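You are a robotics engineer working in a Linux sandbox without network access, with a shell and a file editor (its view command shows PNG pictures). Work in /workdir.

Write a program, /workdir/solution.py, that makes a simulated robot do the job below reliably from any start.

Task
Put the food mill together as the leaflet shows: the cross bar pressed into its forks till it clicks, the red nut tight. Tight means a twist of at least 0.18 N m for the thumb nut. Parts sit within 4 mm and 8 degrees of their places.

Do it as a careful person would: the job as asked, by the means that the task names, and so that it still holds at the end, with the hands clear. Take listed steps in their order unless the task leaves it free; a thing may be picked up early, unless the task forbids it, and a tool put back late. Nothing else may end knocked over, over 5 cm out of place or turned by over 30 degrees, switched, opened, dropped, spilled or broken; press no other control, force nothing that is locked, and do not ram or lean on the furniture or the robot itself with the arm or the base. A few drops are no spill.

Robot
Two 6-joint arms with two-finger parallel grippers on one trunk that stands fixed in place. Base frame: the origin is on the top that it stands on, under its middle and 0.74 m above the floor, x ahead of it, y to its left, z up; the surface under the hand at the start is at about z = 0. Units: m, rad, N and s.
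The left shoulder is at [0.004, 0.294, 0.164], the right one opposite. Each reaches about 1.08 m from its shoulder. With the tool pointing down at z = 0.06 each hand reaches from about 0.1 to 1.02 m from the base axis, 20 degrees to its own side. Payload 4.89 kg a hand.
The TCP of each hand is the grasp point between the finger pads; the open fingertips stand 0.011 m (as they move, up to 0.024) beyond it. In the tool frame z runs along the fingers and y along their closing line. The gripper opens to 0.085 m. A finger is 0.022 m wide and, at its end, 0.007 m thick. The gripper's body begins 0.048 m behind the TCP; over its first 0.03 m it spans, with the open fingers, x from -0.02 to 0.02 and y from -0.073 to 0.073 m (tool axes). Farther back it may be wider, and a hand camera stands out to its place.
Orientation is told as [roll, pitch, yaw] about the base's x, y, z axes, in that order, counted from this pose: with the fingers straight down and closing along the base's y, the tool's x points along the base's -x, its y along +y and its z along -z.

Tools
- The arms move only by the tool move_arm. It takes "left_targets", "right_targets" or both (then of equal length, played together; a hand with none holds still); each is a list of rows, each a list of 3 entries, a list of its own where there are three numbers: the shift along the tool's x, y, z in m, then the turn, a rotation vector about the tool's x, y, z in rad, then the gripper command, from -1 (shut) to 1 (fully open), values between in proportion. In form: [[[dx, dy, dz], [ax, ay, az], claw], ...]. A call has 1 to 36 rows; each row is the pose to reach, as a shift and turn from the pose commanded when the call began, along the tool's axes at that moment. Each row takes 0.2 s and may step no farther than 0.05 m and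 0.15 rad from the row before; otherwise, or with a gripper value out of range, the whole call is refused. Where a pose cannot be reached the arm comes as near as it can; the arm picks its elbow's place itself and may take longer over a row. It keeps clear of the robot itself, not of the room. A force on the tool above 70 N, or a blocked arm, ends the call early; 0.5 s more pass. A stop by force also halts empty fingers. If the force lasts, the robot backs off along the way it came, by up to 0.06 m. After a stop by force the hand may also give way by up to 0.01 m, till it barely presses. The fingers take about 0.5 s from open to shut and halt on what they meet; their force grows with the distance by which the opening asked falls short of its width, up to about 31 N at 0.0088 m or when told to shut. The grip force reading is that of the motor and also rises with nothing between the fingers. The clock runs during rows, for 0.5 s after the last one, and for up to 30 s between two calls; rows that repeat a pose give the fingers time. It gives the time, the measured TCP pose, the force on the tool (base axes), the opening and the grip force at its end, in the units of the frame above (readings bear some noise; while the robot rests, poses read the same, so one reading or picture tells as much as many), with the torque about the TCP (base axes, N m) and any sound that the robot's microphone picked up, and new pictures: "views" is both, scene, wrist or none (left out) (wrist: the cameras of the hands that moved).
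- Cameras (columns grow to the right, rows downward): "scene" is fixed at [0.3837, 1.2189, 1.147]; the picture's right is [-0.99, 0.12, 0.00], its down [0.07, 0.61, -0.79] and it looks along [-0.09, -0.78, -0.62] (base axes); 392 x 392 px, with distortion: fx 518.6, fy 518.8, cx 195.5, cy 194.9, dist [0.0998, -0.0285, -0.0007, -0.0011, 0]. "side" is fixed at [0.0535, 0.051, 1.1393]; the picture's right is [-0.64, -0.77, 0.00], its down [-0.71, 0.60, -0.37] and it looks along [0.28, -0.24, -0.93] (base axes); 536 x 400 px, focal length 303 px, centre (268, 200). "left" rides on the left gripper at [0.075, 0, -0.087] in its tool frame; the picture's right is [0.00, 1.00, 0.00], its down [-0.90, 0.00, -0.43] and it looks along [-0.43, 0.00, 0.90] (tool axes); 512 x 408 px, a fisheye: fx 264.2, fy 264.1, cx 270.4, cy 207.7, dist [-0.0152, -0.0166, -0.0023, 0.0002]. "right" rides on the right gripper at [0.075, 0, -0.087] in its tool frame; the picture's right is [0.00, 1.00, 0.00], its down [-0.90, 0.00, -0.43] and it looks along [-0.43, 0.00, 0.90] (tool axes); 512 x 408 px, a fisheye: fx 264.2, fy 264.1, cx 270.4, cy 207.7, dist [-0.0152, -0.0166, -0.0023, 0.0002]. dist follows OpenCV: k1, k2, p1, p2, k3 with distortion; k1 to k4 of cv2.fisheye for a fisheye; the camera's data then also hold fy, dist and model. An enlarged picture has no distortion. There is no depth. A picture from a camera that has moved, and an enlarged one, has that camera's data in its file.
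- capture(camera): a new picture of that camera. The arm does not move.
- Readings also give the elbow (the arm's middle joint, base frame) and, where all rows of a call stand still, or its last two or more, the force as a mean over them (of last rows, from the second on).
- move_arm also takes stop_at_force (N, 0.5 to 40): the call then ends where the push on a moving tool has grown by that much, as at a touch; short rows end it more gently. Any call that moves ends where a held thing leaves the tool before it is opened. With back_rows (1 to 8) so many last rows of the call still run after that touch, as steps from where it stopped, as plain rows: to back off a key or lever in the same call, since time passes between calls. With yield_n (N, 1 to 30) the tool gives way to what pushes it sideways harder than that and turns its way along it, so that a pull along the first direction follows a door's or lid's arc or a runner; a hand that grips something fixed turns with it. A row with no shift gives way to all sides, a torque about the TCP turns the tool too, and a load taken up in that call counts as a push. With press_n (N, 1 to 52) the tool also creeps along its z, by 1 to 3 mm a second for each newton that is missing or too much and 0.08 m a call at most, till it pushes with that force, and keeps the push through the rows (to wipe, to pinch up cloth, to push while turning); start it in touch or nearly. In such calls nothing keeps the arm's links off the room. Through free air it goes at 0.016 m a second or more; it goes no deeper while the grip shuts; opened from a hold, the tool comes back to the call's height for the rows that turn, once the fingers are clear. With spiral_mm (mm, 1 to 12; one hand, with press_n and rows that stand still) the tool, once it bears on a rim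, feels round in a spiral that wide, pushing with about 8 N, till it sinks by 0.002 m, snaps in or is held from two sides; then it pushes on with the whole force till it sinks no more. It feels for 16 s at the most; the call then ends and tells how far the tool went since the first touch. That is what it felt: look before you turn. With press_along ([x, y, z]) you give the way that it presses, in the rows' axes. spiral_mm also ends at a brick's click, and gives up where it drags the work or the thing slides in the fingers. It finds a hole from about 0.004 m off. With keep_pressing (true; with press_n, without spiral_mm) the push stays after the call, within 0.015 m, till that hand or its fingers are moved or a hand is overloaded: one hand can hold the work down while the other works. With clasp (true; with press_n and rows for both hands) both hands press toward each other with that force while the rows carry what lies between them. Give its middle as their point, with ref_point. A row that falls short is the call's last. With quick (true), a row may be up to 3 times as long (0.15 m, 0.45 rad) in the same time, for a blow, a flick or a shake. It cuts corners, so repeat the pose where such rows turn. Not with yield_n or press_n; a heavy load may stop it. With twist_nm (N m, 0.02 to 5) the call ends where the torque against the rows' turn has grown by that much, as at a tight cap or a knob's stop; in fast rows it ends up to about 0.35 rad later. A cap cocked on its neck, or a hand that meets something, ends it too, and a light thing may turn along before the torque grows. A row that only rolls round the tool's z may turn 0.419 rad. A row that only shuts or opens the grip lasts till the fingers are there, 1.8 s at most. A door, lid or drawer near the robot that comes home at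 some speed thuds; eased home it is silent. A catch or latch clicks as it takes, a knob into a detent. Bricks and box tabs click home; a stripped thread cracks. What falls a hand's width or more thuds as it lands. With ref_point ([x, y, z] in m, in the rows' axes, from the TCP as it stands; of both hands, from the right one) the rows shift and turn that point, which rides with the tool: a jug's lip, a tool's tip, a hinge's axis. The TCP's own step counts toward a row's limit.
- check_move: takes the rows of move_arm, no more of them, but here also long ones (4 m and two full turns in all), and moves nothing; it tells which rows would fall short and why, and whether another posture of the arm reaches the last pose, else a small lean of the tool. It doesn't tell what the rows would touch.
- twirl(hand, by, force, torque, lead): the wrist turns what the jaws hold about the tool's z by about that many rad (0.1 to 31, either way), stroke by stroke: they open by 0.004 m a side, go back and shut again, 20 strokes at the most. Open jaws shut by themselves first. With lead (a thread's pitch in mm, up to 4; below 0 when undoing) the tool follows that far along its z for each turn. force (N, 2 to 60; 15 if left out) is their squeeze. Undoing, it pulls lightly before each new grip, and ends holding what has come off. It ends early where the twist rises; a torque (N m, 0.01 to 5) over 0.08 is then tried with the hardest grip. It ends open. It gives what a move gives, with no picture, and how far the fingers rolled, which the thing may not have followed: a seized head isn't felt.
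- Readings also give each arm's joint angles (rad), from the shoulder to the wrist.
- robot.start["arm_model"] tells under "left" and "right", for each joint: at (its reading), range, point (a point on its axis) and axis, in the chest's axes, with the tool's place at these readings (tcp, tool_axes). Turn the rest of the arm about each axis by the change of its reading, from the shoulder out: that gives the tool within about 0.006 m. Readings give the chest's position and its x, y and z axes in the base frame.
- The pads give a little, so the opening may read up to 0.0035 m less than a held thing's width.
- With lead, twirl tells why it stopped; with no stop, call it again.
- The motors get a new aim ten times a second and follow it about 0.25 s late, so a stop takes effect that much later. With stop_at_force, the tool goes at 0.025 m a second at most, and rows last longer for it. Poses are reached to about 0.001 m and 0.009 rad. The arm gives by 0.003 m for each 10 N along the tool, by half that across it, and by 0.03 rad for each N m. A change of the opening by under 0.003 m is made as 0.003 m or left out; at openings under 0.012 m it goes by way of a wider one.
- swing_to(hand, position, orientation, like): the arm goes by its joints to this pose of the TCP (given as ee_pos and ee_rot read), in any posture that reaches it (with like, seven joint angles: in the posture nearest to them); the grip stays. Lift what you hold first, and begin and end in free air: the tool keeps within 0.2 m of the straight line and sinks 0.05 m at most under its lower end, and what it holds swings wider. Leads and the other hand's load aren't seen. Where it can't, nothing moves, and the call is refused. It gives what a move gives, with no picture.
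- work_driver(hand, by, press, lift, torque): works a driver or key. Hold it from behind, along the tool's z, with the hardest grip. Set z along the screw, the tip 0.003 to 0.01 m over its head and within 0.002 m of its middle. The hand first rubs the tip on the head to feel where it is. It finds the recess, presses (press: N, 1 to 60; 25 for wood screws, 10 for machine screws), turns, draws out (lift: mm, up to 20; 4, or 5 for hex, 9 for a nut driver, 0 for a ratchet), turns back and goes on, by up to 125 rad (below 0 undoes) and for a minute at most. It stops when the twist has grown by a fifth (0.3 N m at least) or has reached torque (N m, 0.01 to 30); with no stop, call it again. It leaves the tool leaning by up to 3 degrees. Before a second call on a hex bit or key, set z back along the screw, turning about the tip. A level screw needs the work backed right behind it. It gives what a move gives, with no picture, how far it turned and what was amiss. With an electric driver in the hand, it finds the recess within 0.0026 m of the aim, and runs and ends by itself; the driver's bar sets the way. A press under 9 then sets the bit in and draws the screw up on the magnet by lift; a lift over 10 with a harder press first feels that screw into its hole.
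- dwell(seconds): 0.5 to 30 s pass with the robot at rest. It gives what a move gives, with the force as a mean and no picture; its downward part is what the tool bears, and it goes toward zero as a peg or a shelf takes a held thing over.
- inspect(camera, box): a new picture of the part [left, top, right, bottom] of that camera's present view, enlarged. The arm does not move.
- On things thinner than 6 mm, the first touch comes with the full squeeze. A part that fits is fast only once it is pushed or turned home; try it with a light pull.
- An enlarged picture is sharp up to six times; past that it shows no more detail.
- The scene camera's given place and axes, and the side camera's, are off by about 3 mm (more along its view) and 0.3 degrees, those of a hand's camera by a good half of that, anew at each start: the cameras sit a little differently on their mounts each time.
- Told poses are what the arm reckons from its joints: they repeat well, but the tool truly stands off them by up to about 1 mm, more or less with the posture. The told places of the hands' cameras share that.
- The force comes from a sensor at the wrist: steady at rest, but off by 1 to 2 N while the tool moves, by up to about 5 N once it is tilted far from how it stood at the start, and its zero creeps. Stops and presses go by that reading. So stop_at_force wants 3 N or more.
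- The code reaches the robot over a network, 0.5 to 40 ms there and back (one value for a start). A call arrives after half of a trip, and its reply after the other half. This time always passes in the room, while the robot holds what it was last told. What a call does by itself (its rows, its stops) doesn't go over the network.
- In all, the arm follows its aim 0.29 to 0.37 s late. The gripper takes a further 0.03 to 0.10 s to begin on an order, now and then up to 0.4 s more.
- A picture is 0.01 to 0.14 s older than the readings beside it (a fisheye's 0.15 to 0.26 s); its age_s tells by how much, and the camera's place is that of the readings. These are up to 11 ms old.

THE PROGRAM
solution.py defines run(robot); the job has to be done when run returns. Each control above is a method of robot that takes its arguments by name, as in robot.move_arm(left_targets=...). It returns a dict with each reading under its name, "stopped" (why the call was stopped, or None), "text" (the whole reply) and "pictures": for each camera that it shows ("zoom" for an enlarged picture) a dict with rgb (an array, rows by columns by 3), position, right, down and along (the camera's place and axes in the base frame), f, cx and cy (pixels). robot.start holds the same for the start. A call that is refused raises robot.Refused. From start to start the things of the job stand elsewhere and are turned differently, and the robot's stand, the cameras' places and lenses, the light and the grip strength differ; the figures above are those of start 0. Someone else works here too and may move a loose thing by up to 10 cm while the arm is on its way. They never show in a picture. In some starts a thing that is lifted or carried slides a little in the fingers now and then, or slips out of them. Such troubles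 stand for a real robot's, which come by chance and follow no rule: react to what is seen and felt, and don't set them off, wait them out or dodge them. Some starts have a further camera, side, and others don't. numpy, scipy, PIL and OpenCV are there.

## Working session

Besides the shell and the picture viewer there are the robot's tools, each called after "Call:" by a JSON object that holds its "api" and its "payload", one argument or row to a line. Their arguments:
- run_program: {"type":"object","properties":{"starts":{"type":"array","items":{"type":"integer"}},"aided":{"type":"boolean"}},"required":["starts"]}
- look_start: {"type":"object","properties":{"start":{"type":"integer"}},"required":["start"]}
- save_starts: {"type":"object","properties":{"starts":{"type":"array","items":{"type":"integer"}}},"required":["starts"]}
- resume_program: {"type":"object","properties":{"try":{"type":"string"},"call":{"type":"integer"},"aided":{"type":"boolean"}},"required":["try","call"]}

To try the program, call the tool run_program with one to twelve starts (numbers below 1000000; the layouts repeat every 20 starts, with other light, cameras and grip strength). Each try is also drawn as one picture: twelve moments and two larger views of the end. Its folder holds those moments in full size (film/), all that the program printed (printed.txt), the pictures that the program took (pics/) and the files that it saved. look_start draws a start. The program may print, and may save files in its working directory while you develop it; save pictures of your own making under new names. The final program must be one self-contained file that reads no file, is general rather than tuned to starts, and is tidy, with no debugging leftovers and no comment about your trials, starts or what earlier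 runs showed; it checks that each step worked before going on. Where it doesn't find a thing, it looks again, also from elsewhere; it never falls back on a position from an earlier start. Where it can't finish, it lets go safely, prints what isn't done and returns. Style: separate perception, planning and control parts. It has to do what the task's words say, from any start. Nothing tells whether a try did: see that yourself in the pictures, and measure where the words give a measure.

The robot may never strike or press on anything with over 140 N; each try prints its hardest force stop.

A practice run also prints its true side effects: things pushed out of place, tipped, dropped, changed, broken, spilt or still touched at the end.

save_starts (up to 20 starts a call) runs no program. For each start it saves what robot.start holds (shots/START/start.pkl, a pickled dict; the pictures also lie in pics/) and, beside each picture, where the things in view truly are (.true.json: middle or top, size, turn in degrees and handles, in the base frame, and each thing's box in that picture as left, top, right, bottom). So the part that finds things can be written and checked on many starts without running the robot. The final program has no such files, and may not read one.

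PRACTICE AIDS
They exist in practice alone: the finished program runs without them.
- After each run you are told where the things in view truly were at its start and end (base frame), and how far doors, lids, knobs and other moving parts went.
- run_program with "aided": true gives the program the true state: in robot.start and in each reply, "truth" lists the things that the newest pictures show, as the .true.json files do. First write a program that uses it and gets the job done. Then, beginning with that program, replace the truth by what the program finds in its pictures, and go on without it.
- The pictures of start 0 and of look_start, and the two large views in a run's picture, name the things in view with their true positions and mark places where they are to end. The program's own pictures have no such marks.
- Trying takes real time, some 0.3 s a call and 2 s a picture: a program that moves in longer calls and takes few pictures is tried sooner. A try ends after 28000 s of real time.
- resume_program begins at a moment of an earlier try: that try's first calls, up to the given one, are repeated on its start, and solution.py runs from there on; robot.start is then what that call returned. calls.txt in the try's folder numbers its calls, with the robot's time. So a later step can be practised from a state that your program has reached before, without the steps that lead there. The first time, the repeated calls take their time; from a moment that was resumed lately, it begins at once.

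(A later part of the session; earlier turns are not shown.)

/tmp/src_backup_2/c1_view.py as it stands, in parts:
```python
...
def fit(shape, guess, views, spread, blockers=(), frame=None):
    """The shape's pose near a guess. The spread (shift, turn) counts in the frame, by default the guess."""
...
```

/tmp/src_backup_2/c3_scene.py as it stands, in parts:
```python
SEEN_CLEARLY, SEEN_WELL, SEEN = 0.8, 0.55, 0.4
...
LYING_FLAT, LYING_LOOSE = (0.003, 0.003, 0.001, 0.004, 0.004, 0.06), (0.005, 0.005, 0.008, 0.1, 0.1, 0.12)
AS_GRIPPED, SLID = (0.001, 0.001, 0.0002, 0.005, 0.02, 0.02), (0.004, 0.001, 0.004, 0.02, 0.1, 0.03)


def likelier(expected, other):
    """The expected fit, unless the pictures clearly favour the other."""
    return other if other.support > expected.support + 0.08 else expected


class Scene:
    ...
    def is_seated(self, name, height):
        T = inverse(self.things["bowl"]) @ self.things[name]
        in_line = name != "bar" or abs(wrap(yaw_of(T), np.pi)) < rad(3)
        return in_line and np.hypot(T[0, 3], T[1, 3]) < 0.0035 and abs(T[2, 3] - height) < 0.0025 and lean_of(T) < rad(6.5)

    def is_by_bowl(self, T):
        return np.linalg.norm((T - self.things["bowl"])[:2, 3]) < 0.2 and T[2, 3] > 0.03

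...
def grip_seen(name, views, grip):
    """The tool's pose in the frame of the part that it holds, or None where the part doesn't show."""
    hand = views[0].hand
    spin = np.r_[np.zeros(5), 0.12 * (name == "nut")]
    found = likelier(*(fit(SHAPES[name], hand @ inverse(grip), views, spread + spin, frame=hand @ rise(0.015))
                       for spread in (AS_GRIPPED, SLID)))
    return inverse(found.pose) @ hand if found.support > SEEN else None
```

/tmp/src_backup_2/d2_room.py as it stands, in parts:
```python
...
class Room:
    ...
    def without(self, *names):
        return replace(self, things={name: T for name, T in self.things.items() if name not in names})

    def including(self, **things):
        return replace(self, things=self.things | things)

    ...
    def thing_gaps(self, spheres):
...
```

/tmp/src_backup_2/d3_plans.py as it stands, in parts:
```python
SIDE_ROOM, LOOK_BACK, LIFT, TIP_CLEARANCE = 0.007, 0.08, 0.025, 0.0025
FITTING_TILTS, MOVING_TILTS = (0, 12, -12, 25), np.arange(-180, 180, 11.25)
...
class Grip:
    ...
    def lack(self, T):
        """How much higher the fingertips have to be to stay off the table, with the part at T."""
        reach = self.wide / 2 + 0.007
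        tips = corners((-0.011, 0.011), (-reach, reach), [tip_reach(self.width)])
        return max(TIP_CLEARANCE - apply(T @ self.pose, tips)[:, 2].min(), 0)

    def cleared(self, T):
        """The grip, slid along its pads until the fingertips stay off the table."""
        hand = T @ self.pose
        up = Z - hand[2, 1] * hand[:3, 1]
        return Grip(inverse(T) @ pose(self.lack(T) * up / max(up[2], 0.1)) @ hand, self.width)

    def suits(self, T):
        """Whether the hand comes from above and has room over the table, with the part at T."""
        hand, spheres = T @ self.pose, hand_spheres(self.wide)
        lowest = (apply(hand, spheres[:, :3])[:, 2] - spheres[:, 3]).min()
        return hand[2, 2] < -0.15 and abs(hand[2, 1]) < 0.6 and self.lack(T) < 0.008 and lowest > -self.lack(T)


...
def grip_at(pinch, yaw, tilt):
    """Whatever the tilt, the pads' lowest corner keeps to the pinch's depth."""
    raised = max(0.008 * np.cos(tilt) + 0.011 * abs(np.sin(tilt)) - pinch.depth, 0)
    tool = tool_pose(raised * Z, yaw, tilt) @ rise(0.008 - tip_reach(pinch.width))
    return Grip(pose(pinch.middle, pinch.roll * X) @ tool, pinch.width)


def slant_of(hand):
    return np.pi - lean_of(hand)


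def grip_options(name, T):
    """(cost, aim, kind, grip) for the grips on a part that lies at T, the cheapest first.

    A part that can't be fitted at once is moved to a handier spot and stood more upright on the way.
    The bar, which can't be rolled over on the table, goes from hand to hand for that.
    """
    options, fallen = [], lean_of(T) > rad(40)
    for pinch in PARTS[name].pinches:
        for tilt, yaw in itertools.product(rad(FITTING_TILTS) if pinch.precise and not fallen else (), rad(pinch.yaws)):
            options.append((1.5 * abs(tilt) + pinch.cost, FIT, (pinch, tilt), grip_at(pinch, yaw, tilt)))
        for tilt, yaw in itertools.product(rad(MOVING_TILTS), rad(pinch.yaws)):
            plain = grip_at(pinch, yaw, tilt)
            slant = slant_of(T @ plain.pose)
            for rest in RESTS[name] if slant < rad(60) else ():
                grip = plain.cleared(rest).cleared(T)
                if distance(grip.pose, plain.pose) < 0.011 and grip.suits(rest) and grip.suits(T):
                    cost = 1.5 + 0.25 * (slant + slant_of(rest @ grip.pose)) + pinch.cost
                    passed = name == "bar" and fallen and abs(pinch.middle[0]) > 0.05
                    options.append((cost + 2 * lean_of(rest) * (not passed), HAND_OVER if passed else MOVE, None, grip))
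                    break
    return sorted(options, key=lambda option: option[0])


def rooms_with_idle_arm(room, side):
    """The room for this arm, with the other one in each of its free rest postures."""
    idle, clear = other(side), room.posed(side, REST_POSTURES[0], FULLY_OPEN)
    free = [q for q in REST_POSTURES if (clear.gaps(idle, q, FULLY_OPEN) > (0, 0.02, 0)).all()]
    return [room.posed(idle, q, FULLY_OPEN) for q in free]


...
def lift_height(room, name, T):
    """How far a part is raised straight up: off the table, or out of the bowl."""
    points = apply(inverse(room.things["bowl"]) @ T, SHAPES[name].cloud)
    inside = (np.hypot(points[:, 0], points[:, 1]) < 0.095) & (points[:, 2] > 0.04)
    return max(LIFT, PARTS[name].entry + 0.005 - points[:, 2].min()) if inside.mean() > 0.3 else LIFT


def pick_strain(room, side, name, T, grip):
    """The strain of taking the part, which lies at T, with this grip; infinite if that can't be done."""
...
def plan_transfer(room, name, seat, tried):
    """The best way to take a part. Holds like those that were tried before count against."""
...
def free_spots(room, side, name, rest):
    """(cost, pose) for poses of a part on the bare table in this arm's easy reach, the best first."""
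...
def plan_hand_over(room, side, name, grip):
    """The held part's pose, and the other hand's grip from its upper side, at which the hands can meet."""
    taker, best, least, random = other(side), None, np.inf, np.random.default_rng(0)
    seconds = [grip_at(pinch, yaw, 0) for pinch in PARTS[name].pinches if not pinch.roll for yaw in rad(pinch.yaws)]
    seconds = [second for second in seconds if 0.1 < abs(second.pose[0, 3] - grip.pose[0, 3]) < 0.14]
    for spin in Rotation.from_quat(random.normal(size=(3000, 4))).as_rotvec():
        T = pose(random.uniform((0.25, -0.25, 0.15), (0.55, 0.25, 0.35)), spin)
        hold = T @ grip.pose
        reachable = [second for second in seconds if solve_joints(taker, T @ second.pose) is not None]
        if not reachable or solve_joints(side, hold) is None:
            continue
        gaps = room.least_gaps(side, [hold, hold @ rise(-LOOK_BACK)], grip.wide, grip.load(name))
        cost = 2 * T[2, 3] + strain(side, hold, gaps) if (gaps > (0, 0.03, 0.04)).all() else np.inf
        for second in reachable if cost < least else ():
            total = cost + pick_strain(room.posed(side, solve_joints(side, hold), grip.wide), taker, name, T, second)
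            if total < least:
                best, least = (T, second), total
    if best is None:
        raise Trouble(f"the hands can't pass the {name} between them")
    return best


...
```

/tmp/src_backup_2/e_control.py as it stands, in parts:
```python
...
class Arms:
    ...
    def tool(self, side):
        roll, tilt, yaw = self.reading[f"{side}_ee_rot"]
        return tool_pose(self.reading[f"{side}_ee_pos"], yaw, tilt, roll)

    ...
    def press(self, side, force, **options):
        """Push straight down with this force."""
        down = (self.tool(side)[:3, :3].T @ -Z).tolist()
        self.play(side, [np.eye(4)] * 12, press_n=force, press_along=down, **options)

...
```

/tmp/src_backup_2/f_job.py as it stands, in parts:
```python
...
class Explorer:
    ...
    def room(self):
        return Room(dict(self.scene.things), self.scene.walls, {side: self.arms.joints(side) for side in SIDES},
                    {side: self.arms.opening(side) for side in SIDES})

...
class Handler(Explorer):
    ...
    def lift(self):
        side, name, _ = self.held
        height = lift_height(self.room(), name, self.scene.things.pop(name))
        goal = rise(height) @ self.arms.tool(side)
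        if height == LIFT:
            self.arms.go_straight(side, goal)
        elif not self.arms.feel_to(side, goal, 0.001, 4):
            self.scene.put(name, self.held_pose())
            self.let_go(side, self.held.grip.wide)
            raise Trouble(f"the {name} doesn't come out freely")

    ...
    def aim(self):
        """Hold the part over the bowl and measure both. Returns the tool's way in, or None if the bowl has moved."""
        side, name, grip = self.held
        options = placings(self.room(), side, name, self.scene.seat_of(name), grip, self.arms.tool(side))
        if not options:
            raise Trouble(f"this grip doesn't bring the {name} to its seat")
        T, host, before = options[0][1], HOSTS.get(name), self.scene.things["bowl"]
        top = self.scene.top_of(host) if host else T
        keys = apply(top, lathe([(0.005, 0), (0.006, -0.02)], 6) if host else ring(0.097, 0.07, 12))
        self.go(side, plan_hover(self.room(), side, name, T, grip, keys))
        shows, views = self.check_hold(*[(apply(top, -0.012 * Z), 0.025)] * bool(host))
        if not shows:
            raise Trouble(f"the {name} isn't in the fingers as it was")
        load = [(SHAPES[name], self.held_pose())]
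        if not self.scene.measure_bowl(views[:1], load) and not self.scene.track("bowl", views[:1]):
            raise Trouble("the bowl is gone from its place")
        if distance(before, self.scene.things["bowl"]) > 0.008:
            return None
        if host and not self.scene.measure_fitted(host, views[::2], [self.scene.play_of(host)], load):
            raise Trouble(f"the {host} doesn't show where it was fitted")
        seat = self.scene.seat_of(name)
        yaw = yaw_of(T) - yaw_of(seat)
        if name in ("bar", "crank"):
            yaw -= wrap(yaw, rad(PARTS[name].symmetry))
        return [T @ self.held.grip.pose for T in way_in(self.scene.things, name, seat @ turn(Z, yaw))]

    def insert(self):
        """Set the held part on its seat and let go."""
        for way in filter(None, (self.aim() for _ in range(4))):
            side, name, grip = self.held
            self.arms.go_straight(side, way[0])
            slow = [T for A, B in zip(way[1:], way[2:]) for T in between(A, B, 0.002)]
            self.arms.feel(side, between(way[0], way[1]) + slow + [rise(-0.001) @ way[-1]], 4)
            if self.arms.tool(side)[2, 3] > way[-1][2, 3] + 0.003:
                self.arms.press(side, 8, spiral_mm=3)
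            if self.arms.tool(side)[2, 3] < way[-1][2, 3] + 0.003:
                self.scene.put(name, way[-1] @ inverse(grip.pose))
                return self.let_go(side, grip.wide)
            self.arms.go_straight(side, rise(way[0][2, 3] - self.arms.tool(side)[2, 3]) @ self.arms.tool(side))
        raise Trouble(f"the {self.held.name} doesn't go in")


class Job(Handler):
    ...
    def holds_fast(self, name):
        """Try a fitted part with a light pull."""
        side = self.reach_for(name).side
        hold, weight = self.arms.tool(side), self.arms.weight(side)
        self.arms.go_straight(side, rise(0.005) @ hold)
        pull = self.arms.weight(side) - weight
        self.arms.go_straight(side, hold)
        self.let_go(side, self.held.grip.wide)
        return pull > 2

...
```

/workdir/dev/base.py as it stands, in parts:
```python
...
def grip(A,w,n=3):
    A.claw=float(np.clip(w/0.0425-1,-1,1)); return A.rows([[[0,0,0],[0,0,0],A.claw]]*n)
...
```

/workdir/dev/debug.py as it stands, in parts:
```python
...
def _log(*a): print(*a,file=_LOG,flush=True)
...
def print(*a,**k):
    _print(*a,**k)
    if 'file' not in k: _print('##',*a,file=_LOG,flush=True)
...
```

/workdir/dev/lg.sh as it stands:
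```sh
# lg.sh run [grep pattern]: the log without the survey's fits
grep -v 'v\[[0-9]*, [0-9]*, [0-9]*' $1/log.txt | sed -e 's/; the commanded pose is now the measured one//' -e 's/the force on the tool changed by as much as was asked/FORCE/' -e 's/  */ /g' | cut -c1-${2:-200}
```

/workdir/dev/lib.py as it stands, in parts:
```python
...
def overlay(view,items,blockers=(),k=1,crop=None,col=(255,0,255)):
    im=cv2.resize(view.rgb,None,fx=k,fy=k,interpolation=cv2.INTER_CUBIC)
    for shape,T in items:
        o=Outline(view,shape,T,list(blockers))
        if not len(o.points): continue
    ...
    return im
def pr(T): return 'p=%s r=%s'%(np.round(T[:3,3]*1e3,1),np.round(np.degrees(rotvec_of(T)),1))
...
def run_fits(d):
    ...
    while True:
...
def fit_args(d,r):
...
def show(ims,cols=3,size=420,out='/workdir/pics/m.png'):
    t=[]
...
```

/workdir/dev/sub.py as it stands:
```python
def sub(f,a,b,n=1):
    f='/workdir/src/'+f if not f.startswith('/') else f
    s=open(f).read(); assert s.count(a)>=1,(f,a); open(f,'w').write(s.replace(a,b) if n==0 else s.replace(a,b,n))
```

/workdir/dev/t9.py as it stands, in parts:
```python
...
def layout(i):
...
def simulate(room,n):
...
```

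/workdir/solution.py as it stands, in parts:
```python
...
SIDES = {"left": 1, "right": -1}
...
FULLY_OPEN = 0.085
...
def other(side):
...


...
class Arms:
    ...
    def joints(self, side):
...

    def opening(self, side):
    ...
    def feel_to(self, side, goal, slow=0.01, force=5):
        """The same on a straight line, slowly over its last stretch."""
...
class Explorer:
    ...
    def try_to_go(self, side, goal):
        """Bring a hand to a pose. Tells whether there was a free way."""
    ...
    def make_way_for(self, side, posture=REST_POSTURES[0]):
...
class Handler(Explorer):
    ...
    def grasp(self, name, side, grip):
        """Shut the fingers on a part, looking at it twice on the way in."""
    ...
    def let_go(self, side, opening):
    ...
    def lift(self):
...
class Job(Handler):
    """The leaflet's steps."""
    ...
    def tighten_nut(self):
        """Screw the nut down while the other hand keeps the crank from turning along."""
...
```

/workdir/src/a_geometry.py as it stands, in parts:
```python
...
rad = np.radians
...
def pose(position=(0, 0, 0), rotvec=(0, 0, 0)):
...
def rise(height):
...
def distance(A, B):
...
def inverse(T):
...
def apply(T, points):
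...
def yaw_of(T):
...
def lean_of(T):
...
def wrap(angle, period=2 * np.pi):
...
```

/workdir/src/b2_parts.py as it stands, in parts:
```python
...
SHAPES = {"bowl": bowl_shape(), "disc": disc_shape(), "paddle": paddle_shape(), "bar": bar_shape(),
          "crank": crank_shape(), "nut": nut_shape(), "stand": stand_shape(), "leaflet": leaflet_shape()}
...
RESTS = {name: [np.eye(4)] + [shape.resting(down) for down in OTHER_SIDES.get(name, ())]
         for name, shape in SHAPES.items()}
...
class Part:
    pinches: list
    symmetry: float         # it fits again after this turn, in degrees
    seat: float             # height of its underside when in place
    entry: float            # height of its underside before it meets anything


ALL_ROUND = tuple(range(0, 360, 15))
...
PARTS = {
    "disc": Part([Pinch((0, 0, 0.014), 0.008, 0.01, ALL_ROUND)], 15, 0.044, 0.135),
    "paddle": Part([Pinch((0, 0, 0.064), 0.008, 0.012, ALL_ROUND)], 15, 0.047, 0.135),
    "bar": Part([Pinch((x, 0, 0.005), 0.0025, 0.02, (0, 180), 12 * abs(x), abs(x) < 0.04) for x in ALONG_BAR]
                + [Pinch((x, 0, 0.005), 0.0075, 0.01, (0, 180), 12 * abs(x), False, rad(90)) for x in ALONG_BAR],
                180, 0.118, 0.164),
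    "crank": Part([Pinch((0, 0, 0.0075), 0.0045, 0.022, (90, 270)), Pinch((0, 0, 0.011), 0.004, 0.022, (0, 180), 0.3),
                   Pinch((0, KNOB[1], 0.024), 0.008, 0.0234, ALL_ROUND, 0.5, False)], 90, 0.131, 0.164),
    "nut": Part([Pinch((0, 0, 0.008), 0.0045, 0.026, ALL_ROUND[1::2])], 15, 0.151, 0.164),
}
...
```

```bash
cd /workdir; for n in nut crank paddle disc; do echo == $n; for d in runs/029_* runs/030_*; do echo ${d: -2} $(sh dev/lg.sh $d 300 | sed -n "/mount $n/,/Done: fit the $n/p" | grep -e "stop_at_force': 4" -e spiral -e plan | sed -e 's/.*spiral_mm/SP/' -e 's/.*stop_at_force/ST/' -e 's/open.*//' -e 's/ plan.*tilt/ tilt/' -e 's/p=\[ *[-0-9.]* [-0-9.]* /z /' | tr '\n' ';' | cut -c1-230); done; done
```

```text
== nut
67 tilt -12 grip [ 2.3 2.3 28.8] 1.2s;ST': 4} z 181. ] F=[-0.8 0.1 0.7] ;
75 tilt 12 grip [ 0.8 3.1 28.8] 0.7s;ST': 4} z 180.5] F=[ 0.3 0.3 -0.2] ;
60 tilt 56 grip [12.5 -3.4 25.7] 1.0s;ST': 4} z 25.6] F=[1.8 0.2 3. ] ; tilt 0 grip [ 0. 0. 27.1] 0.7s;ST': 4} z 179.5] F=[0.2 0.7 1.6] ;
61 tilt 0 grip [ 0. 0. 27.1] 2.3s;ST': 4} z 180.8] F=[0.6 0.4 1.6] ;
62 tilt 0 grip [ 0. 0. 27.1] 1.2s;ST': 4} z 184.8] F=[-0.1 -0.6 -0.1] ;SP': 3} z 180.6] F=[ 0.8 -1.8 8.3] ;
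63 tilt 25 grip [ 1.7 6.4 29.5] 0.6s;ST': 4} z 180.9] F=[3.5 0.7 3.1] ;
64 tilt -12 grip [-2.3 -2.3 28.8] 4.6s;ST': 4} z 181. ] F=[-0.1 -0.3 1.1] ;
65 tilt 0 grip [ 0. 0. 27.1] 1.0s;ST': 4} z 178.7] F=[ 0.3 -0.3 0.7] ;
66 tilt -12 grip [ 2.3 -2.3 28.8] 1.3s;ST': 4} z 179.4] F=[ 0.9 -0.3 0.2] ;
68 tilt -12 grip [ 2.3 2.3 28.8] 0.5s;ST': 4} z 183.4] F=[ 1.2 -0.1 0.3] ;SP': 3} z 182.8] F=[0.7 1.6 7.3] ;
69 tilt 0 grip [ 0. 0. 27.1] 0.6s;ST': 4} z 179.7] F=[ 0. -0.4 0.2] ;
70 tilt 0 grip [ 0. 0. 27.1] 1.3s;ST': 4} z 178.5] F=[0.1 0.8 3. ] ;
71 tilt 12 grip [ 2.3 -2.3 28.8] 1.8s;ST': 4} z 177.7] F=[ 0.6 -0.5 1. ] ;
72 tilt 0 grip [ 0. 0. 27.1] 1.2s;ST': 4} z 180.4] F=[-0.4 -0.2 0.6] ; tilt 0 grip [ 0. 0. 27.1] 1.6s;ST': 4} z 26.9] F=[1.3 0.4 1.2] ; tilt 0 grip [ 0. 0. 27.1] 0.4s;ST': 4} z 26.2] F=[0.3 0.5 0.4] ; tilt 0 grip [ 0. 0. 27.1] 0.8s;
== crank
67 tilt 0 grip [ 0. 0. 30.8] 0.3s;ST': 4} z 161.5] F=[-0.6 0.2 -0.1] ;
75 tilt 0 grip [ 0. 0. 26.8] 0.3s;ST': 4} z 157.4] F=[-0.2 -0.1 -0.3] ;
60 tilt 0 grip [ 0. 0. 26.8] 0.1s;ST': 4} z 157.4] F=[ 0.7 -0.4 0.4] ;
61 tilt -12 grip [ 0. 3.3 28.5] 0.3s; tilt 0 grip [ 0. 0. 26.8] 0.2s;ST': 4} z 157. ] F=[-0.9 0.7 0.3] ;
62 tilt 0 grip [ 0. 0. 26.8] 0.1s; tilt 0 grip [ 0. 0. 26.8] 0.1s;ST': 4} z 157.5] F=[-0.1 0.3 0.2] ;
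63 tilt -0 grip [ 0. 69. 39.7] 1.3s; tilt 12 grip [ 0. 3.3 28.5] 0.3s;ST': 4} z 159.3] F=[ 0.3 -0.9 -0.4] ;
64 tilt 0 grip [ 0. 0. 26.8] 0.2s;ST': 4} z 157. ] F=[ 0.3 -0.2 0. ] ;
65 tilt 0 grip [ 0. 0. 26.8] 0.1s; tilt 0 grip [ 0. 0. 26.8] 0.2s;ST': 4} z 156.4] F=[ 0.2 -0.1 0.6] ;
66 tilt 0 grip [ 0. 0. 26.8] 0.2s;ST': 4} z 158.6] F=[ 0.1 -0.1 -0.1] ;
68 tilt 0 grip [ 0. 0. 26.8] 0.4s;ST': 4} z 158.5] F=[0.1 0.1 1. ] ;
69 tilt 12 grip [ 0. 3.3 28.5] 0.3s;ST': 4} z 158.9] F=[ 0.3 -0.4 -0.2] ;
70 tilt 0 grip [ 0. 0. 26.8] 0.1s;ST': 4} z 157.8] F=[ 0.5 -0.1 -0.4] ;
71 tilt 0 grip [ 0. 0. 26.8] 0.2s;ST': 4} z 157.7] F=[ 0.1 -0.6 2.1] ;
72 tilt -22 grip [ 3. 63.8 42.1] 1.3s;ST': 4} z 42.8] F=[ 0. -0.3 1.5] ; tilt 0 grip [ 0. 0. 26.8] 0.5s;ST': 4} z 156.6] F=[-1.2 0.4 1.1] ;
== paddle
67 tilt 0 grip [ 0. 0. 80.] 0.3s;ST': 4} z 126.6] F=[ 0.1 -0.1 -0.7] ;
75 tilt 0 grip [ 0. 0. 80.] 0.3s;ST': 4} z 126.1] F=[0. 0.3 0.2] ;
60 tilt 0 grip [ 0. 0. 80.] 0.8s;ST': 4} z 127.1] F=[ 0.2 -0.2 1.4] ;
61 tilt 0 grip [ 0. 0. 80.] 0.7s; tilt 12 grip [-2.4 2.4 81.8] 3.1s;ST': 4} z 128.2] F=[-1. -0.1 0.9] ;
62 tilt 0 grip [ 0. 0. 80.] 0.2s;ST': 4} z 130.9] F=[0.4 0.1 0.6] ;
63 tilt 0 grip [ 0. 0. 80.] 0.5s;ST': 4} z 126.2] F=[ 0.5 0. -0.2] ;
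64 tilt 12 grip [-2.9 1.7 81.8] 0.9s;ST': 4} z 127.7] F=[ 0.1 -0.6 -0.4] ;
65 tilt 0 grip [ 0. 0. 80.] 0.4s;ST': 4} z 126.1] F=[ 0.2 0.1 -0.9] ;
66 tilt 0 grip [ 0. 0. 80.] 2.4s;ST': 4} z 126.1] F=[ 0.2 0.1 -1.1] ;
68 tilt 0 grip [ 0. 0. 80.] 0.3s;ST': 4} z 127.9] F=[-0.5 -0.1 1. ] ;
69 tilt 0 grip [ 0. 0. 80.] 0.2s;ST': 4} z 128. ] F=[-0.2 -0.7 1.1] ;
70 tilt 0 grip [ 0. 0. 80.] 0.6s; tilt 0 grip [ 0. 0. 80.] 0.7s; tilt 0 grip [ 0. 0. 80.] 0.3s;ST': 4} z 114.1] F=[0.4 0.3 0.8] ; tilt 0 grip [ 0. 0. 80.] 0.3s;ST': 4} z 125.9] F=[ 0. 0.3 -0.8] ;
71 tilt 0 grip [ 0. 0. 80.] 0.2s;ST': 4} z 129.1] F=[-0.4 -0.1 0.9] ;
72 tilt 12 grip [-1.7 2.9 81.8] 1.7s;ST': 4} z 128.3] F=[ 0.1 0.8 -0.6] ;
== disc
67 tilt 0 grip [ 0. 0. 30.] 0.4s;ST': 4} z 75.1] F=[0.2 0. 0.2] ;
75 tilt 56 grip [ 3.4 12.8 28.5] 2.6s;ST': 4} z 29.6] F=[0.2 0.6 0.5] ; tilt 0 grip [ 0. 0. 30.] 0.3s;ST': 4} z 74.1] F=[-0.7 0.1 0.9] ;
60 tilt 25 grip [-1.7 6.5 32.4] 5.7s;ST': 4} z 77.6] F=[0.3 0.3 1.7] ;
61 tilt 0 grip [ 0. 0. 30.] 0.2s; tilt 0 grip [ 0. 0. 30.] 0.2s; tilt 0 grip [ 0. 0. 30.] 0.3s;ST': 4} z 74.1] F=[0.2 0.3 0.6] ;
62 tilt -34 grip [ 7.7 4.4 32.1] 1.4s;ST': 4} z 30.7] F=[4.2 0.6 3.2] ; tilt 0 grip [ 0. 0. 30.] 0.9s;ST': 4} z 75.6] F=[-0.7 -0.3 0.6] ;
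63 tilt 12 grip [ 0.9 3.2 31.8] 1.6s;ST': 4} z 78.9] F=[-0.1 -0.8 0.1] ;
64 tilt 0 grip [ 0. 0. 30.] 0.4s; tilt 0 grip [ 0. 0. 30.] 0.3s;ST': 4} z 74.1] F=[ 0. -0.2 2.8] ;
65 tilt -12 grip [ 1.7 2.9 31.8] 3.8s;ST': 4} z 75.5] F=[0.4 0.1 0.2] ;
66 tilt 25 grip [ 3.4 5.9 32.4] 1.2s;ST': 4} z 76.1] F=[-1.6 0.1 1.7] ;
68 tilt 0 grip [ 0. 0. 30.] 1.4s;ST': 4} z 75.6] F=[0.6 0.5 0.2] ;
69 tilt 25 grip [ 6.5 -1.7 32.4] 2.3s;ST': 4} z 77.1] F=[ 0.7 -0.2 1.1] ;
70 tilt 12 grip [ 0.9 3.2 31.8] 4.7s;ST': 4} z 81.5] F=[ 0. -0.9 0.9] ;
71 tilt 0 grip [ 0. 0. 30.] 0.2s;ST': 4} z 74.5] F=[-0.4 -0.4 1.3] ;
72 tilt 0 grip [ 0. 0. 30.] 0.4s;ST': 4} z 73.3] F=[-0.5 -0.2 -0.6] ;
```

```bash
cd /workdir; export OMP_NUM_THREADS=1; python - <<'E'
exec(open('/workdir/dev/sub.py').read())
sub('c3_scene.py','''        in_line = name != "bar" or abs(wrap(yaw_of(T), np.pi)) < rad(3)
        return in_line and np.hypot(T[0, 3], T[1, 3]) < 0.0035 and abs(T[2, 3] - height) < 0.0025 and lean_of(T) < rad(6.5)
''','''        in_line = name != "bar" or abs(T[0, 0]) > np.cos(rad(3.5))
        return in_line and np.hypot(*T[:2, 3]) < 0.006 and abs(T[2, 3] - height) < 0.0055 and lean_of(T) < rad(10)
''')
sub('b2_parts.py','''    entry: float            # height of its underside before it meets anything
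''','''    entry: float            # height of its underside before it meets anything
    slack: float = 0.003    # this far over its seat it finds the rest of the way by itself
''')
sub('b2_parts.py','15, 0.044, 0.135)','15, 0.044, 0.145, 0.005)')
sub('b2_parts.py','15, 0.047, 0.135)','15, 0.047, 0.15, 0.005)')
sub('b2_parts.py','180, 0.118, 0.164)','180, 0.118, 0.164, 0.006)')
sub('b2_parts.py','15, 0.151, 0.164)','15, 0.152, 0.164)')
sub('f_job.py','''            if self.arms.tool(side)[2, 3] > way[-1][2, 3] + 0.003:
                self.arms.press(side, 8, spiral_mm=3)
            if self.arms.tool(side)[2, 3] < way[-1][2, 3] + 0.003:''','''            deep_enough = way[-1][2, 3] + PARTS[name].slack
            if self.arms.tool(side)[2, 3] > deep_enough:
                self.arms.press(side, 8, spiral_mm=3)
            if self.arms.tool(side)[2, 3] < deep_enough:''')
sub('f_job.py','return pull > 2','return pull > 3.5')
sub('f_job.py','''        height = lift_height(self.room(), name, self.scene.things.pop(name))
        goal = rise(height) @ self.arms.tool(side)
        if height == LIFT:
''','''        T = self.scene.things.pop(name)
        goal = rise(lift_height(self.room(), name, T)) @ self.arms.tool(side)
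        if not self.scene.is_by_bowl(T):
''')
E
cat > dev/t20.py <<'E'
exec(open('/workdir/dev/lib.py').read())
d='runs/030_start70'; F=run_fits(d); ims=[]
for n in (121,123):
    s,g,vs,sp,bl,fr=fit_args(d,F[n]); hand=vs[0].hand
    t=time.time(); best=max((fit(s,rise(-dz)@g,vs,(0.004,0.001,0.006,0.02,0.1,yaw),frame=rise(-dz)@fr) for dz in (0.012,0.024,0.036) for yaw in (0.3,)),key=lambda f:f.support)
    print(best.support,pr(inverse(g)@best.pose),time.time()-t); ims.append(overlay(vs[1],[(s,best.pose)]))
show(ims,2,600)
E
python dev/t20.py
```

```text
0.8786885245901639 p=[ -0.6  -0.2 -29.5] r=[-0.3  0.7 30.8] 1.4372334480285645
0.8632075471698113 p=[ -0.5  -0.1 -36.1] r=[-0.2  0.6 30.3] 1.364769697189331
```

```bash
cd /workdir; export OMP_NUM_THREADS=1; python - <<'E'
exec(open('/workdir/dev/sub.py').read())
sub('c3_scene.py','''    hand = views[0].hand
    spin = np.r_[np.zeros(5), 0.12 * (name == "nut")]
    found = likelier(*(fit(SHAPES[name], hand @ inverse(grip), views, spread + spin, frame=hand @ rise(0.015))
                       for spread in (AS_GRIPPED, SLID)))
''','''    def sunk(depth, spread):
        lower = rise(-depth) @ hand
        return fit(SHAPES[name], lower @ inverse(grip), views, spread, frame=lower @ rise(0.015))

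    hand, spin = views[0].hand, np.r_[np.zeros(5), 0.12 * (name == "nut")]
    found = likelier(sunk(0, AS_GRIPPED + spin), sunk(0, SLID + spin))
    for depth in (0.012, 0.024, 0.036) if found.support < SEEN_WELL else ():
        found = likelier(found, sunk(depth, SLID_FAR))
''')
sub('c3_scene.py','''AS_GRIPPED, SLID = (0.001, 0.001, 0.0002, 0.005, 0.02, 0.02), (0.004, 0.001, 0.004, 0.02, 0.1, 0.03)
''','''AS_GRIPPED, SLID = (0.001, 0.001, 0.0002, 0.005, 0.02, 0.02), (0.004, 0.001, 0.004, 0.02, 0.1, 0.03)
SLID_FAR = (0.004, 0.001, 0.006, 0.02, 0.15, 0.3)
''')
sub('f_job.py','''        if distance(before, self.scene.things["bowl"]) > 0.008:
            return None''','''        if max(distance(before, self.scene.things["bowl"]), distance(grip.pose, self.held.grip.pose)) > 0.008:
            return None''')
sub('f_job.py','"""Hold the part over the bowl and measure both. Returns the tool\'s way in, or None if the bowl has moved."""','"""Hold the part over the bowl and measure both. Returns the tool\'s way in, or None if either has moved."""')
E
cat dev/x_pull.py; cat dev/t9.py; for d in runs/030_start6[0469]; do grep -A1 "state" $d/log.txt | tr '\n' ' '; echo; done
```

```text
def run(robot):
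    a=Arms(robot); s='left'
    T=a.tool(s)
    r=robot.capture(camera='left')
    for t in r.get('truth',[]):
        if t['name'] in('cross bar','paddle'): print(t)
    G=T@turn(Z,rad(90)); G[2,3]=0.22
    if solve_joints(s,G) is None: G=G@turn(Z,rad(180))
    G=G@pose((-0.035,0,0))
    a.set_fingers(s,0.034); a.go_straight(s,G); a.go_straight(s,G)
    H=G.copy(); H[2,3]=0.1435; print(a.feel_to(s,H)); print(a.set_fingers(s,0))
    a.go_straight(s,rise(0.03)@a.tool(s))
    a.look(s,[],[(a.tool(s)[:3,3]-0.02*Z,0.06)])
    print(a.feel_to(s,rise(-0.002)@H,0.03,4),a.tool(s)[2,3].round(4),a.heard())
    for f in (8,20,35):
        print(f,a.press(s,f),a.tool(s)[2,3].round(4))
    a.set_fingers(s,0.034)
from lib import *
import json
def layout(i):
    tr=survey_truth(DIRS[i])
    for f in glob.glob(f'/workdir/shots/{i}/pics/*.true.json'):
        for k,v in truths(json.load(open(f))['things']).items(): tr.setdefault(k,v)
    f=f'/tmp/tab{i}.npy'
    if not os.path.exists(f): np.save(f,Overview([ColourView(v) for v in survey_views(DIRS[i])]).table())
    tab=np.load(f); walls=np.array([[-1,0,0,tab[:,0].max()],[0,1,0,-tab[:,1].min()]])
    for n,T in tr.items(): T[2,3]=max(T[2,3],0)
    return Room(tr,walls,{s:REST_POSTURES[0] for s in SIDES},{s:0.085 for s in SIDES})
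def simulate(room,n):
    p=PARTS[n]; line=''; seat=room.things['bowl']@rise(p.seat); tried=[]
    for k in range(5):
        try:
            t=time.time(); b=plan_transfer(room,n,seat,tried); g=b.grip; H=room.things[n]@g.pose; side=b.side; tried.append((side,H))
            line+=f' |{n[:3]} {b.side[0]} s{np.degrees(slant_of(H)):.0f} i{b.rest[0]:.1f}'+(' off' if np.hypot(*g.pose[:2,3])>0.03 else '')+(f' ({time.time()-t:.0f}s)' if time.time()-t>3 else '')
            r=room.posed(other(b.side),b.rest,0.085).posed(b.side,room.joints[b.side],g.wide)
            w=r.route(b.side,H@rise(-LOOK_BACK)); line+=f' r{len(w) or "!!"}'
            r=r.posed(b.side,solve_joints(b.side,rise(lift_height(r,n,r.things[n]))@H),g.width).without(n)
            if b.aim==FIT:
                Q=placings(r,b.side,n,seat,g,H)[0][1]
                w=r.route(b.side,rise(p.entry-p.seat+0.02)@Q@g.pose,g.load(n)); line+=f',{len(w) or "!!"}'; break
            if b.aim==HAND_OVER:
                T,g2=plan_hand_over(r,side,n,g); w=r.route(side,T@g.pose,g.load(n)); line+=f',{len(w) or "!!"} PASS{np.round(T[:3,3],2)}'
                r=r.posed(side,solve_joints(side,T@g.pose),g.width).posed(other(side),r.joints[other(side)],g2.wide).including(**{n:T})
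                w=r.route(other(side),T@g2.pose@rise(-LOOK_BACK)); line+=f',{len(w) or "!!"}'
                r=r.posed(side,solve_joints(side,T@g.pose@rise(-0.08)),g.wide).posed(other(side),solve_joints(other(side),T@g2.pose),g2.width)
                w=r.route(side,skeleton(side,REST_POSTURES[0])[0][0]); line+=f',{len(w) or "!!"}'
                r=r.posed(side,REST_POSTURES[0],0.085).without(n); side,g=other(side),g2
            for Q in set_down_poses(r,side,n,g):
                w=r.route(side,rise(0.035)@Q@g.pose,g.load(n))
                if w: break
                line+=' x'
            else: line+=' !!no spot'; break
            line+=f',{len(w)} MOVE{np.round(Q[:2,3],2)} lean{np.degrees(lean_of(Q)):.0f} s{np.degrees(slant_of(Q@g.pose)):.0f}'
            room=room.including(**{n:Q})
        except Trouble as e: line+=f' !!{n} {e}'; break
    else: line+=' !!loop'
    return line
if __name__=='__main__':
  for i in map(int,sys.argv[1:]):
    room=layout(i); line=''; t=time.time()
    for n,p in PARTS.items():
      line+=simulate(room,n)
      room=room.including(**{n:room.things['bowl']@rise(p.seat)})
    print(i,'%.0fs'%(time.time()-t),line,flush=True)
  state1 after c35 > mount disc --   state2 after c57 > mount paddle --   state3 after c81 > mount bar --   state4 after c117 > mount crank --   state5 after c140 > mount nut --   state6 after c159 > mount nut 
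  state1 after c36 > mount disc --   state2 after c44 > mount disc --   state3 after c65 > mount paddle --   state4 after c89 > mount bar --   state5 after c128 > mount crank --   state6 after c151 > mount nut 
  state1 after c36 > mount disc --   state2 after c58 > mount paddle --   state3 after c82 > mount bar --   state4 after c118 > mount crank --   state5 after c140 > mount nut 
  state1 after c27 > mount disc --   state2 after c48 > mount paddle --   state3 after c70 > mount bar --   state4 after c107 > mount crank --   state5 after c129 > mount nut 
```

```bash
cd /workdir/dev; export OMP_NUM_THREADS=1; cat > t21.py <<'E'
from t9 import *
rng=np.random.default_rng(int(sys.argv[1]))
for i in map(int,sys.argv[2:]):
    room=layout(i)
    for n,p in PARTS.items():
        for k,rest in enumerate(RESTS[n][1:]):
            for _ in range(50):
                T=pose(np.r_[room.things[n][:2,3]+rng.normal(0,0.05,2),0],Z*rng.uniform(0,6.28))@rest
                if room.without(n).thing_gaps(np.insert(apply(T,SHAPES[n].cloud),3,0,1)[None])[0]>0.01: break
            t=time.time(); line=simulate(room.including(**{n:T}),n)
            print(i,n,k+1,'lean %.0f'%np.degrees(lean_of(T)),np.round(T[:2,3],2),'%.0fs'%(time.time()-t),line,flush=True)
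        room=room.including(**{n:room.things['bowl']@rise(p.seat)})
E
timeout 560 python t21.py 0 0 6 > /tmp/a.txt & timeout 560 python t21.py 1 3 9 > /tmp/b.txt; wait; cat /tmp/a.txt /tmp/b.txt
```

```text
0 paddle 1 lean 115 [ 0.31 -0.38] 4s  |pad r s59 i0.0 r14,24 MOVE[ 0.5 -0.4] lean0 s56 |pad r s0 i0.0 r15,18
0 bar 1 lean 90 [ 0.17 -0.02] 4s  !!bar no hand can get at the bar
0 bar 2 lean 180 [0.24 0.05] 16s  |bar r s11 i0.0 off r34,52 PASS[0.38 0.16 0.26],29,23,30 MOVE[0.5  0.35] lean0 s0 |bar l s0 i0.0 r9,18
0 crank 1 lean 90 [0.24 0.16] 6s  |cra l s56 i0.0 off r11,23 MOVE[0.46 0.25] lean0 s34 |cra l s0 i0.0 r8,16
0 crank 2 lean 90 [0.17 0.2 ] 5s  |cra l s27 i0.0 off r16,24 MOVE[0.46 0.25] lean0 s68 |cra l s0 i0.0 r20,16
0 crank 3 lean 161 [0.29 0.16] 9s  |cra r s3 i0.0 r20 !!no spot
0 nut 1 lean 90 [ 0.19 -0.41] 6s  |nut r s56 i0.0 r12,23 MOVE[ 0.5 -0.4] lean0 s34 |nut r s0 i0.0 r18,18
0 nut 2 lean 180 [ 0.24 -0.49] 25s  |nut l s34 i0.0 r58,77 MOVE[0.46 0.25] lean180 s34 |nut l s45 i0.0 r15,18 MOVE[0.5  0.29] lean90 s45 |nut l s45 i0.0 r15,18 MOVE[0.5  0.35] lean0 s45 |nut l s0 i0.0 r12,18
6 paddle 1 lean 115 [ 0.35 -0.32] 8s  |pad r s41 i0.0 r22,34 MOVE[ 0.46 -0.58] lean115 s41 |pad r s44 i0.0 r24,33 MOVE[ 0.34 -0.55] lean0 s79 |pad r s0 i0.0 r15,35
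6 bar 1 lean 90 [0.06 0.12] 13s  |bar r s11 i-1.5 off r29,24 PASS[ 0.41 -0.13  0.16],37,8,37 MOVE[0.5 0.4] lean0 s0 |bar l s0 i0.0 r20,31
6 bar 2 lean 180 [0.13 0.15] 10s  |bar r s0 i-1.5 off r24,33 PASS[0.38 0.21 0.27],29,19,32 MOVE[0.5  0.35] lean0 s0 |bar l s0 i0.0 r9,16
6 crank 1 lean 90 [ 0.18 -0.09] 6s  |cra r s45 i0.0 r13,21 MOVE[ 0.5 -0.5] lean0 s45 |cra r s0 i0.0 r11,36
6 crank 2 lean 90 [ 0.34 -0.09] 5s  |cra r s34 i0.0 r20,23 MOVE[ 0.58 -0.45] lean0 s56 |cra r s0 i0.0 r10,29
6 crank 3 lean 161 [ 0.26 -0.01] 8s  |cra r s42 i0.0 (4s) r13 !!no spot
6 nut 1 lean 90 [ 0.17 -0.03] 9s  |nut l s45 i0.0 r21,39 MOVE[0.5  0.35] lean0 s45 |nut l s0 i0.0 r18,17
6 nut 2 lean 180 [ 0.02 -0.11] 2s  !!nut no hand can get at the nut
3 paddle 1 lean 115 [ 0.44 -0.3 ] 8s  |pad l s36 i0.0 r25,46 MOVE[0.5  0.45] lean0 s79 |pad l s0 i0.0 r15,17
3 bar 1 lean 90 [0.36 0.31] 11s  |bar l s0 i0.0 off r18,17 PASS[0.32 0.24 0.16],23,23,25 MOVE[ 0.5 -0.3] lean0 s0 |bar r s0 i0.0 r20,17
3 bar 2 lean 180 [0.36 0.3 ] 12s  |bar r s0 i-0.8 off r29,20 PASS[0.34 0.21 0.24],18,20,25 MOVE[0.5  0.35] lean0 s0 |bar l s0 i0.0 r9,21
3 crank 1 lean 90 [0.12 0.1 ] 6s  |cra r s27 i-1.5 off r30,46 MOVE[ 0.46 -0.2 ] lean0 s68 |cra r s0 i0.0 r20,14
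3 crank 2 lean 90 [-0.01 -0.  ] 1s  !!crank no hand can get at the crank
3 crank 3 lean 161 [0.14 0.11] 8s  |cra r s19 i-1.5 r22 !!no spot
3 nut 1 lean 90 [ 0.24 -0.34] 12s  |nut l s11 i0.0 r31,36 MOVE[0.5  0.34] lean90 s11 |nut l s45 i0.0 r15,29 MOVE[0.5  0.35] lean0 s45 |nut l s0 i0.0 r15,21
3 nut 2 lean 180 [ 0.22 -0.35] 9s  |nut r s56 i0.0 r14,21 MOVE[ 0.46 -0.29] lean90 s34 |nut r s34 i0.0 r19,16 MOVE[ 0.5 -0.4] lean0 s56 |nut r s0 i0.0 r12,19
9 paddle 1 lean 115 [ 0.53 -0.6 ] 7s  |pad r s49 i0.0 r13,46 MOVE[0.38 0.  ] lean0 s79 |pad r s0 i0.0 r12,15
9 bar 1 lean 90 [0.16 0.12] 14s  |bar r s0 i0.0 off r18,12 PASS[0.36 0.2  0.17],14,21,27 MOVE[0.46 0.25] lean0 s0 |bar r s0 i-0.8 r23,19
9 bar 2 lean 180 [0.13 0.11] 10s  |bar l s11 i0.0 off r16,24 PASS[0.35 0.11 0.21],29,26,15 MOVE[0.22 0.  ] lean0 s0 |bar r s0 i0.0 r29,34
9 crank 1 lean 90 [ 0.17 -0.18] 8s  |cra l s23 i0.0 off r28,36 MOVE[0.3  0.05] lean0 s68 |cra r s0 i0.0 r29,19
9 crank 2 lean 90 [ 0.15 -0.18] 7s  |cra l s34 i0.0 r21,29 MOVE[0.22 0.  ] lean0 s56 |cra r s0 i0.0 r20,16
9 crank 3 lean 161 [ 0.27 -0.23] 11s  |cra r s21 i0.0 off (3s) r24 !!no spot
9 nut 1 lean 90 [ 0.41 -0.54] 3s  |nut r s45 i0.0 r13,23 MOVE[ 0.46 -0.55] lean0 s45 |nut r s0 i0.0 r12,15
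9 nut 2 lean 180 [ 0.49 -0.59] 7s  |nut r s34 i0.0 r15,24 MOVE[ 0.41 -0.56] lean90 s56 |nut r s45 i0.0 r12,21 MOVE[ 0.46 -0.55] lean0 s45 |nut r s0 i0.0 r12,15
```

```bash
cd /workdir/dev; export OMP_NUM_THREADS=1; cat > t22.py <<'E'
from t9 import *
room=layout(0); rest=RESTS['crank'][3]; T=pose((0.29,0.16,0))@rest
o=grip_options('crank',T); print(len(o))
for c,aim,k,g in o[:400:25]: print('%.2f'%c,aim,np.round(g.pose[:3,3]*1e3),'slant %.0f'%np.degrees(slant_of(T@g.pose)),[bool(g.suits(r)) for r in RESTS['crank']],['%.0f'%np.degrees(slant_of(r@g.pose)) for r in RESTS['crank']])
room=room.including(crank=T); b=plan_transfer(room,'crank',room.things['bowl']@rise(0.131),[]); g=b.grip
print(b.side,np.round(g.pose[:3,3]*1e3),[bool(g.suits(r)) for r in RESTS['crank']])
r=room.without('crank')
for rest in filter(g.suits,RESTS['crank']):
    options=grip_options('crank',rest); ng=[o[3] for o in options if o[0]<options[0][0]+0.05]; print(len(ng))
    for cost,Q in free_spots(r,b.side,'crank',rise(g.lack(rest))@rest)[:40:5]:
        print('%.2f'%cost,pick_strain(r,b.side,'crank',Q,g),[round(pick_strain(r,b.side,'crank',Q,x),2) for x in ng[::1+len(ng)//5]])
E
python t22.py
```

```text
262
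5.54 move [-17.  69.   9.] slant 58 [False, True, False, True] ['124', '34', '146', '58']
7.54 move [ 0. 17. -4.] slant 48 [False, False, False, True] ['112', '90', '90', '48']
7.74 move [ 2. 71.  9.] slant 14 [False, False, False, True] ['169', '98', '82', '14']
7.78 move [-0. 69.  7.] slant 19 [False, False, False, True] ['180', '90', '90', '19']
7.80 move [ 6. 72.  7.] slant 21 [False, False, False, True] ['158', '109', '71', '21']
7.85 move [-3. 80. 13.] slant 27 [False, False, False, True] ['135', '79', '100', '27']
7.88 move [-1. 66.  9.] slant 30 [False, False, False, True] ['169', '87', '93', '30']
7.95 move [-3. 82. 15.] slant 38 [False, False, False, True] ['124', '77', '102', '38']
7.99 move [-8. 67.  5.] slant 42 [False, False, False, True] ['146', '58', '123', '42']
8.04 move [ 5. 64.  7.] slant 49 [False, False, False, True] ['146', '113', '67', '49']
8.08 move [-13.  73.   9.] slant 53 [False, False, False, True] ['124', '36', '143', '53']
right [ 0.  6. -8.] [False, False, False, True]
8
0.19 0.0 [inf, inf, inf, inf]
0.20 0.03650447431864984 [inf, inf, inf, inf]
0.21 0.013063908335804009 [inf, inf, inf, inf]
0.21 0.13343266392842407 [inf, inf, inf, inf]
0.22 0.0 [inf, inf, inf, inf]
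0.22 inf [inf, inf, inf, inf]
0.22 0.010999800285035388 [inf, inf, inf, inf]
0.23 0.019492796272118806 [inf, inf, inf, inf]
```

```bash
cd /workdir/dev; export OMP_NUM_THREADS=1; python - <<'E'
exec(open('/workdir/dev/sub.py').read())
sub('d3_plans.py','''                    passed = name == "bar" and fallen and abs(pinch.middle[0]) > 0.05
''','''                    passed = fallen and abs(pinch.middle[0]) > 0.05 or name == "crank" and lean_of(T) > rad(135)
''')
sub('d3_plans.py','''    seconds = [second for second in seconds if 0.1 < abs(second.pose[0, 3] - grip.pose[0, 3]) < 0.14]
''','''    seconds = [s for s in seconds if SHAPES[name].radius < np.linalg.norm((s.pose - grip.pose)[:2, 3]) < 0.14]
    seconds = seconds[::1 + len(seconds) // 8]
''')
sub('d3_plans.py','''    The bar, which can't be rolled over on the table, goes from hand to hand for that.''','''    A long part that can't be rolled over on the table goes from hand to hand for that.''')
E
cat > t22.py <<'E'
from t9 import *
print({n:round(s.radius,3) for n,s in SHAPES.items()})
room=layout(0)
for yaw in (0,100,200): 
    T=pose((0.29,0.2,0),Z*rad(yaw))@RESTS['crank'][3]; t=time.time(); print(simulate(room.including(crank=T),'crank'),time.time()-t,flush=True)
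for yaw in range(0,180,30): 
    T=pose((0.17,-0.02,0),Z*rad(yaw))@RESTS['bar'][1]; t=time.time(); print(yaw,simulate(room.including(bar=T),'bar'),time.time()-t,flush=True)
E
python t22.py
```

```text
{'bowl': np.float64(0.171), 'disc': np.float64(0.062), 'paddle': np.float64(0.079), 'bar': np.float64(0.104), 'crank': np.float64(0.051), 'nut': np.float64(0.015), 'stand': np.float64(0.059), 'leaflet': np.float64(0.266)}
 |cra r s3 i0.0 r22 !!crank the hands can't pass the crank between them 7.868137359619141
 |cra r s3 i0.0 r21 !!crank the hands can't pass the crank between them 7.716221570968628
 |cra r s3 i0.0 r20 !!crank the hands can't pass the crank between them 7.808090448379517
0  !!bar no hand can get at the bar 3.463806629180908
30  |bar l s11 i0.0 (3s) r27,54 MOVE[0.46 0.3 ] lean90 s11 |bar l s0 i0.0 off r10,32 PASS[0.32 0.24 0.16],23,23,33 MOVE[ 0.5  -0.45] lean0 s0 |bar r s0 i0.0 r15,27 32.431952476501465
60  |bar r s34 i0.0 off r22,25 PASS[0.42 0.17 0.15],16,12,31 MOVE[0.5 0.3] lean0 s0 |bar l s0 i0.0 r15,19 11.043808937072754
90  |bar r s34 i0.0 off r19,27 PASS[0.42 0.17 0.15],16,12,31 MOVE[0.5 0.3] lean0 s0 |bar l s0 i0.0 r15,19 11.126549482345581
120  |bar r s22 i0.0 off r23,21 PASS[ 0.29 -0.06  0.18],11,15,14 MOVE[0.46 0.2 ] lean0 s0 |bar l s0 i0.0 r15,20 13.883175373077393
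150  !!bar no hand can get at the bar 3.2582895755767822
```

```bash
cd /workdir; export OMP_NUM_THREADS=1; python - <<'E'
exec(open('/workdir/dev/sub.py').read())
sub('d3_plans.py','''                    passed = fallen and abs(pinch.middle[0]) > 0.05 or name == "crank" and lean_of(T) > rad(135)
''','''                    passed = fallen and abs(pinch.middle[0]) > 0.05
''')
sub('d3_plans.py','''    seconds = [s for s in seconds if SHAPES[name].radius < np.linalg.norm((s.pose - grip.pose)[:2, 3]) < 0.14]
    seconds = seconds[::1 + len(seconds) // 8]
''','''    seconds = [second for second in seconds if 0.1 < abs(second.pose[0, 3] - grip.pose[0, 3]) < 0.14]
''')
sub('d3_plans.py','''    A long part that can't be rolled over on the table goes from hand to hand for that.''','''    The bar, which can't be rolled over on the table, goes from hand to hand for that.''')
E
cat > dev/xlib.py <<'E'

def restored(robot,state):
    job=Job(robot); s=_pk.loads(state); sc=job.scene
    sc.things,sc.fitted,sc.edges,sc.walls=s['things'],s['fitted'],s['edges'],s['walls']; job.arms.mounts=s['mounts']
    job.ready=True; job.clicked='bar' in sc.fitted
    for side in SIDES: job.arms.claws[side]=2*job.arms.opening(side)/FULLY_OPEN-1
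    return job
def show_truth(job,name):
    r=job.arms.robot.capture(camera='scene')
    for t in r.get('truth',[]):
        if name in t['name']: _log('TRUTH',t)
def lay(job,name,rest):
    """put the part down in another rest"""
    T=job.scene.things[name]; room=job.room(); best=None
    opts=[(slant_of(rest@g.pose)+slant_of(T@g.pose),g) for p in PARTS[name].pinches for tilt in rad(MOVING_TILTS) for yaw in rad(p.yaws) for g in [grip_at(p,yaw,tilt).cleared(rest).cleared(T)] if g.suits(rest) and g.suits(T) and distance(g.pose,grip_at(p,yaw,tilt).pose)<0.011]
    for c,g in sorted(opts,key=lambda o:o[0]):
        for side in SIDES:
            work=rooms_with_idle_arm(room,side)[0]
            if pick_strain(work,side,name,T,g)<1.5:
                job.make_way_for(side,work.joints[other(side)]); job.grasp(name,side,g); job.lift(); r=job.room()
                for cost,Q in free_spots(r,side,name,rise(g.lack(rest))@rest):
                    if pick_strain(r,side,name,Q,g)<0.5 and job.try_to_go(side,rise(0.03)@Q@g.pose):
                        job.arms.feel_to(side,rise(0.002)@Q@g.pose,0.01,4); job.let_go(side,g.wide+0.01); return
                raise Exception('no spot')
    raise Exception('no grip')
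def until(job,last):
    steps=job.open_steps
    job.open_steps=lambda:[s for s in steps() if s[0] in [x[0] for x in steps()][:1]] if any(s[0]==last for s in steps()) else []
    try: job.work()
    except Stuck as e: print('STUCK',e)
E
cat > dev/exp.sh <<'E'
# exp.sh NAME STATEFILE
cd /workdir; cat src/[a-f]*.py dev/debug.py dev/xlib.py > solution.py; python -c "print('STATE=',repr(open('$2','rb').read()))" >> solution.py; cat dev/$1.py >> solution.py; python -m py_compile solution.py
E
cat > dev/x_nut.py <<'E'

def run(robot):
    job=restored(robot,STATE)
    job.scene.things['nut']=job.scene.things['nut']@RESTS['nut'][-1]
    until(job,'fit the nut'); show_truth(job,'nut')
    try: job.tighten_nut()
    except Trouble as e: print(e)
    show_truth(job,'nut')
E
sh dev/exp.sh x_nut runs/030_start66/state5.pkl
```

```text
(no output)
```

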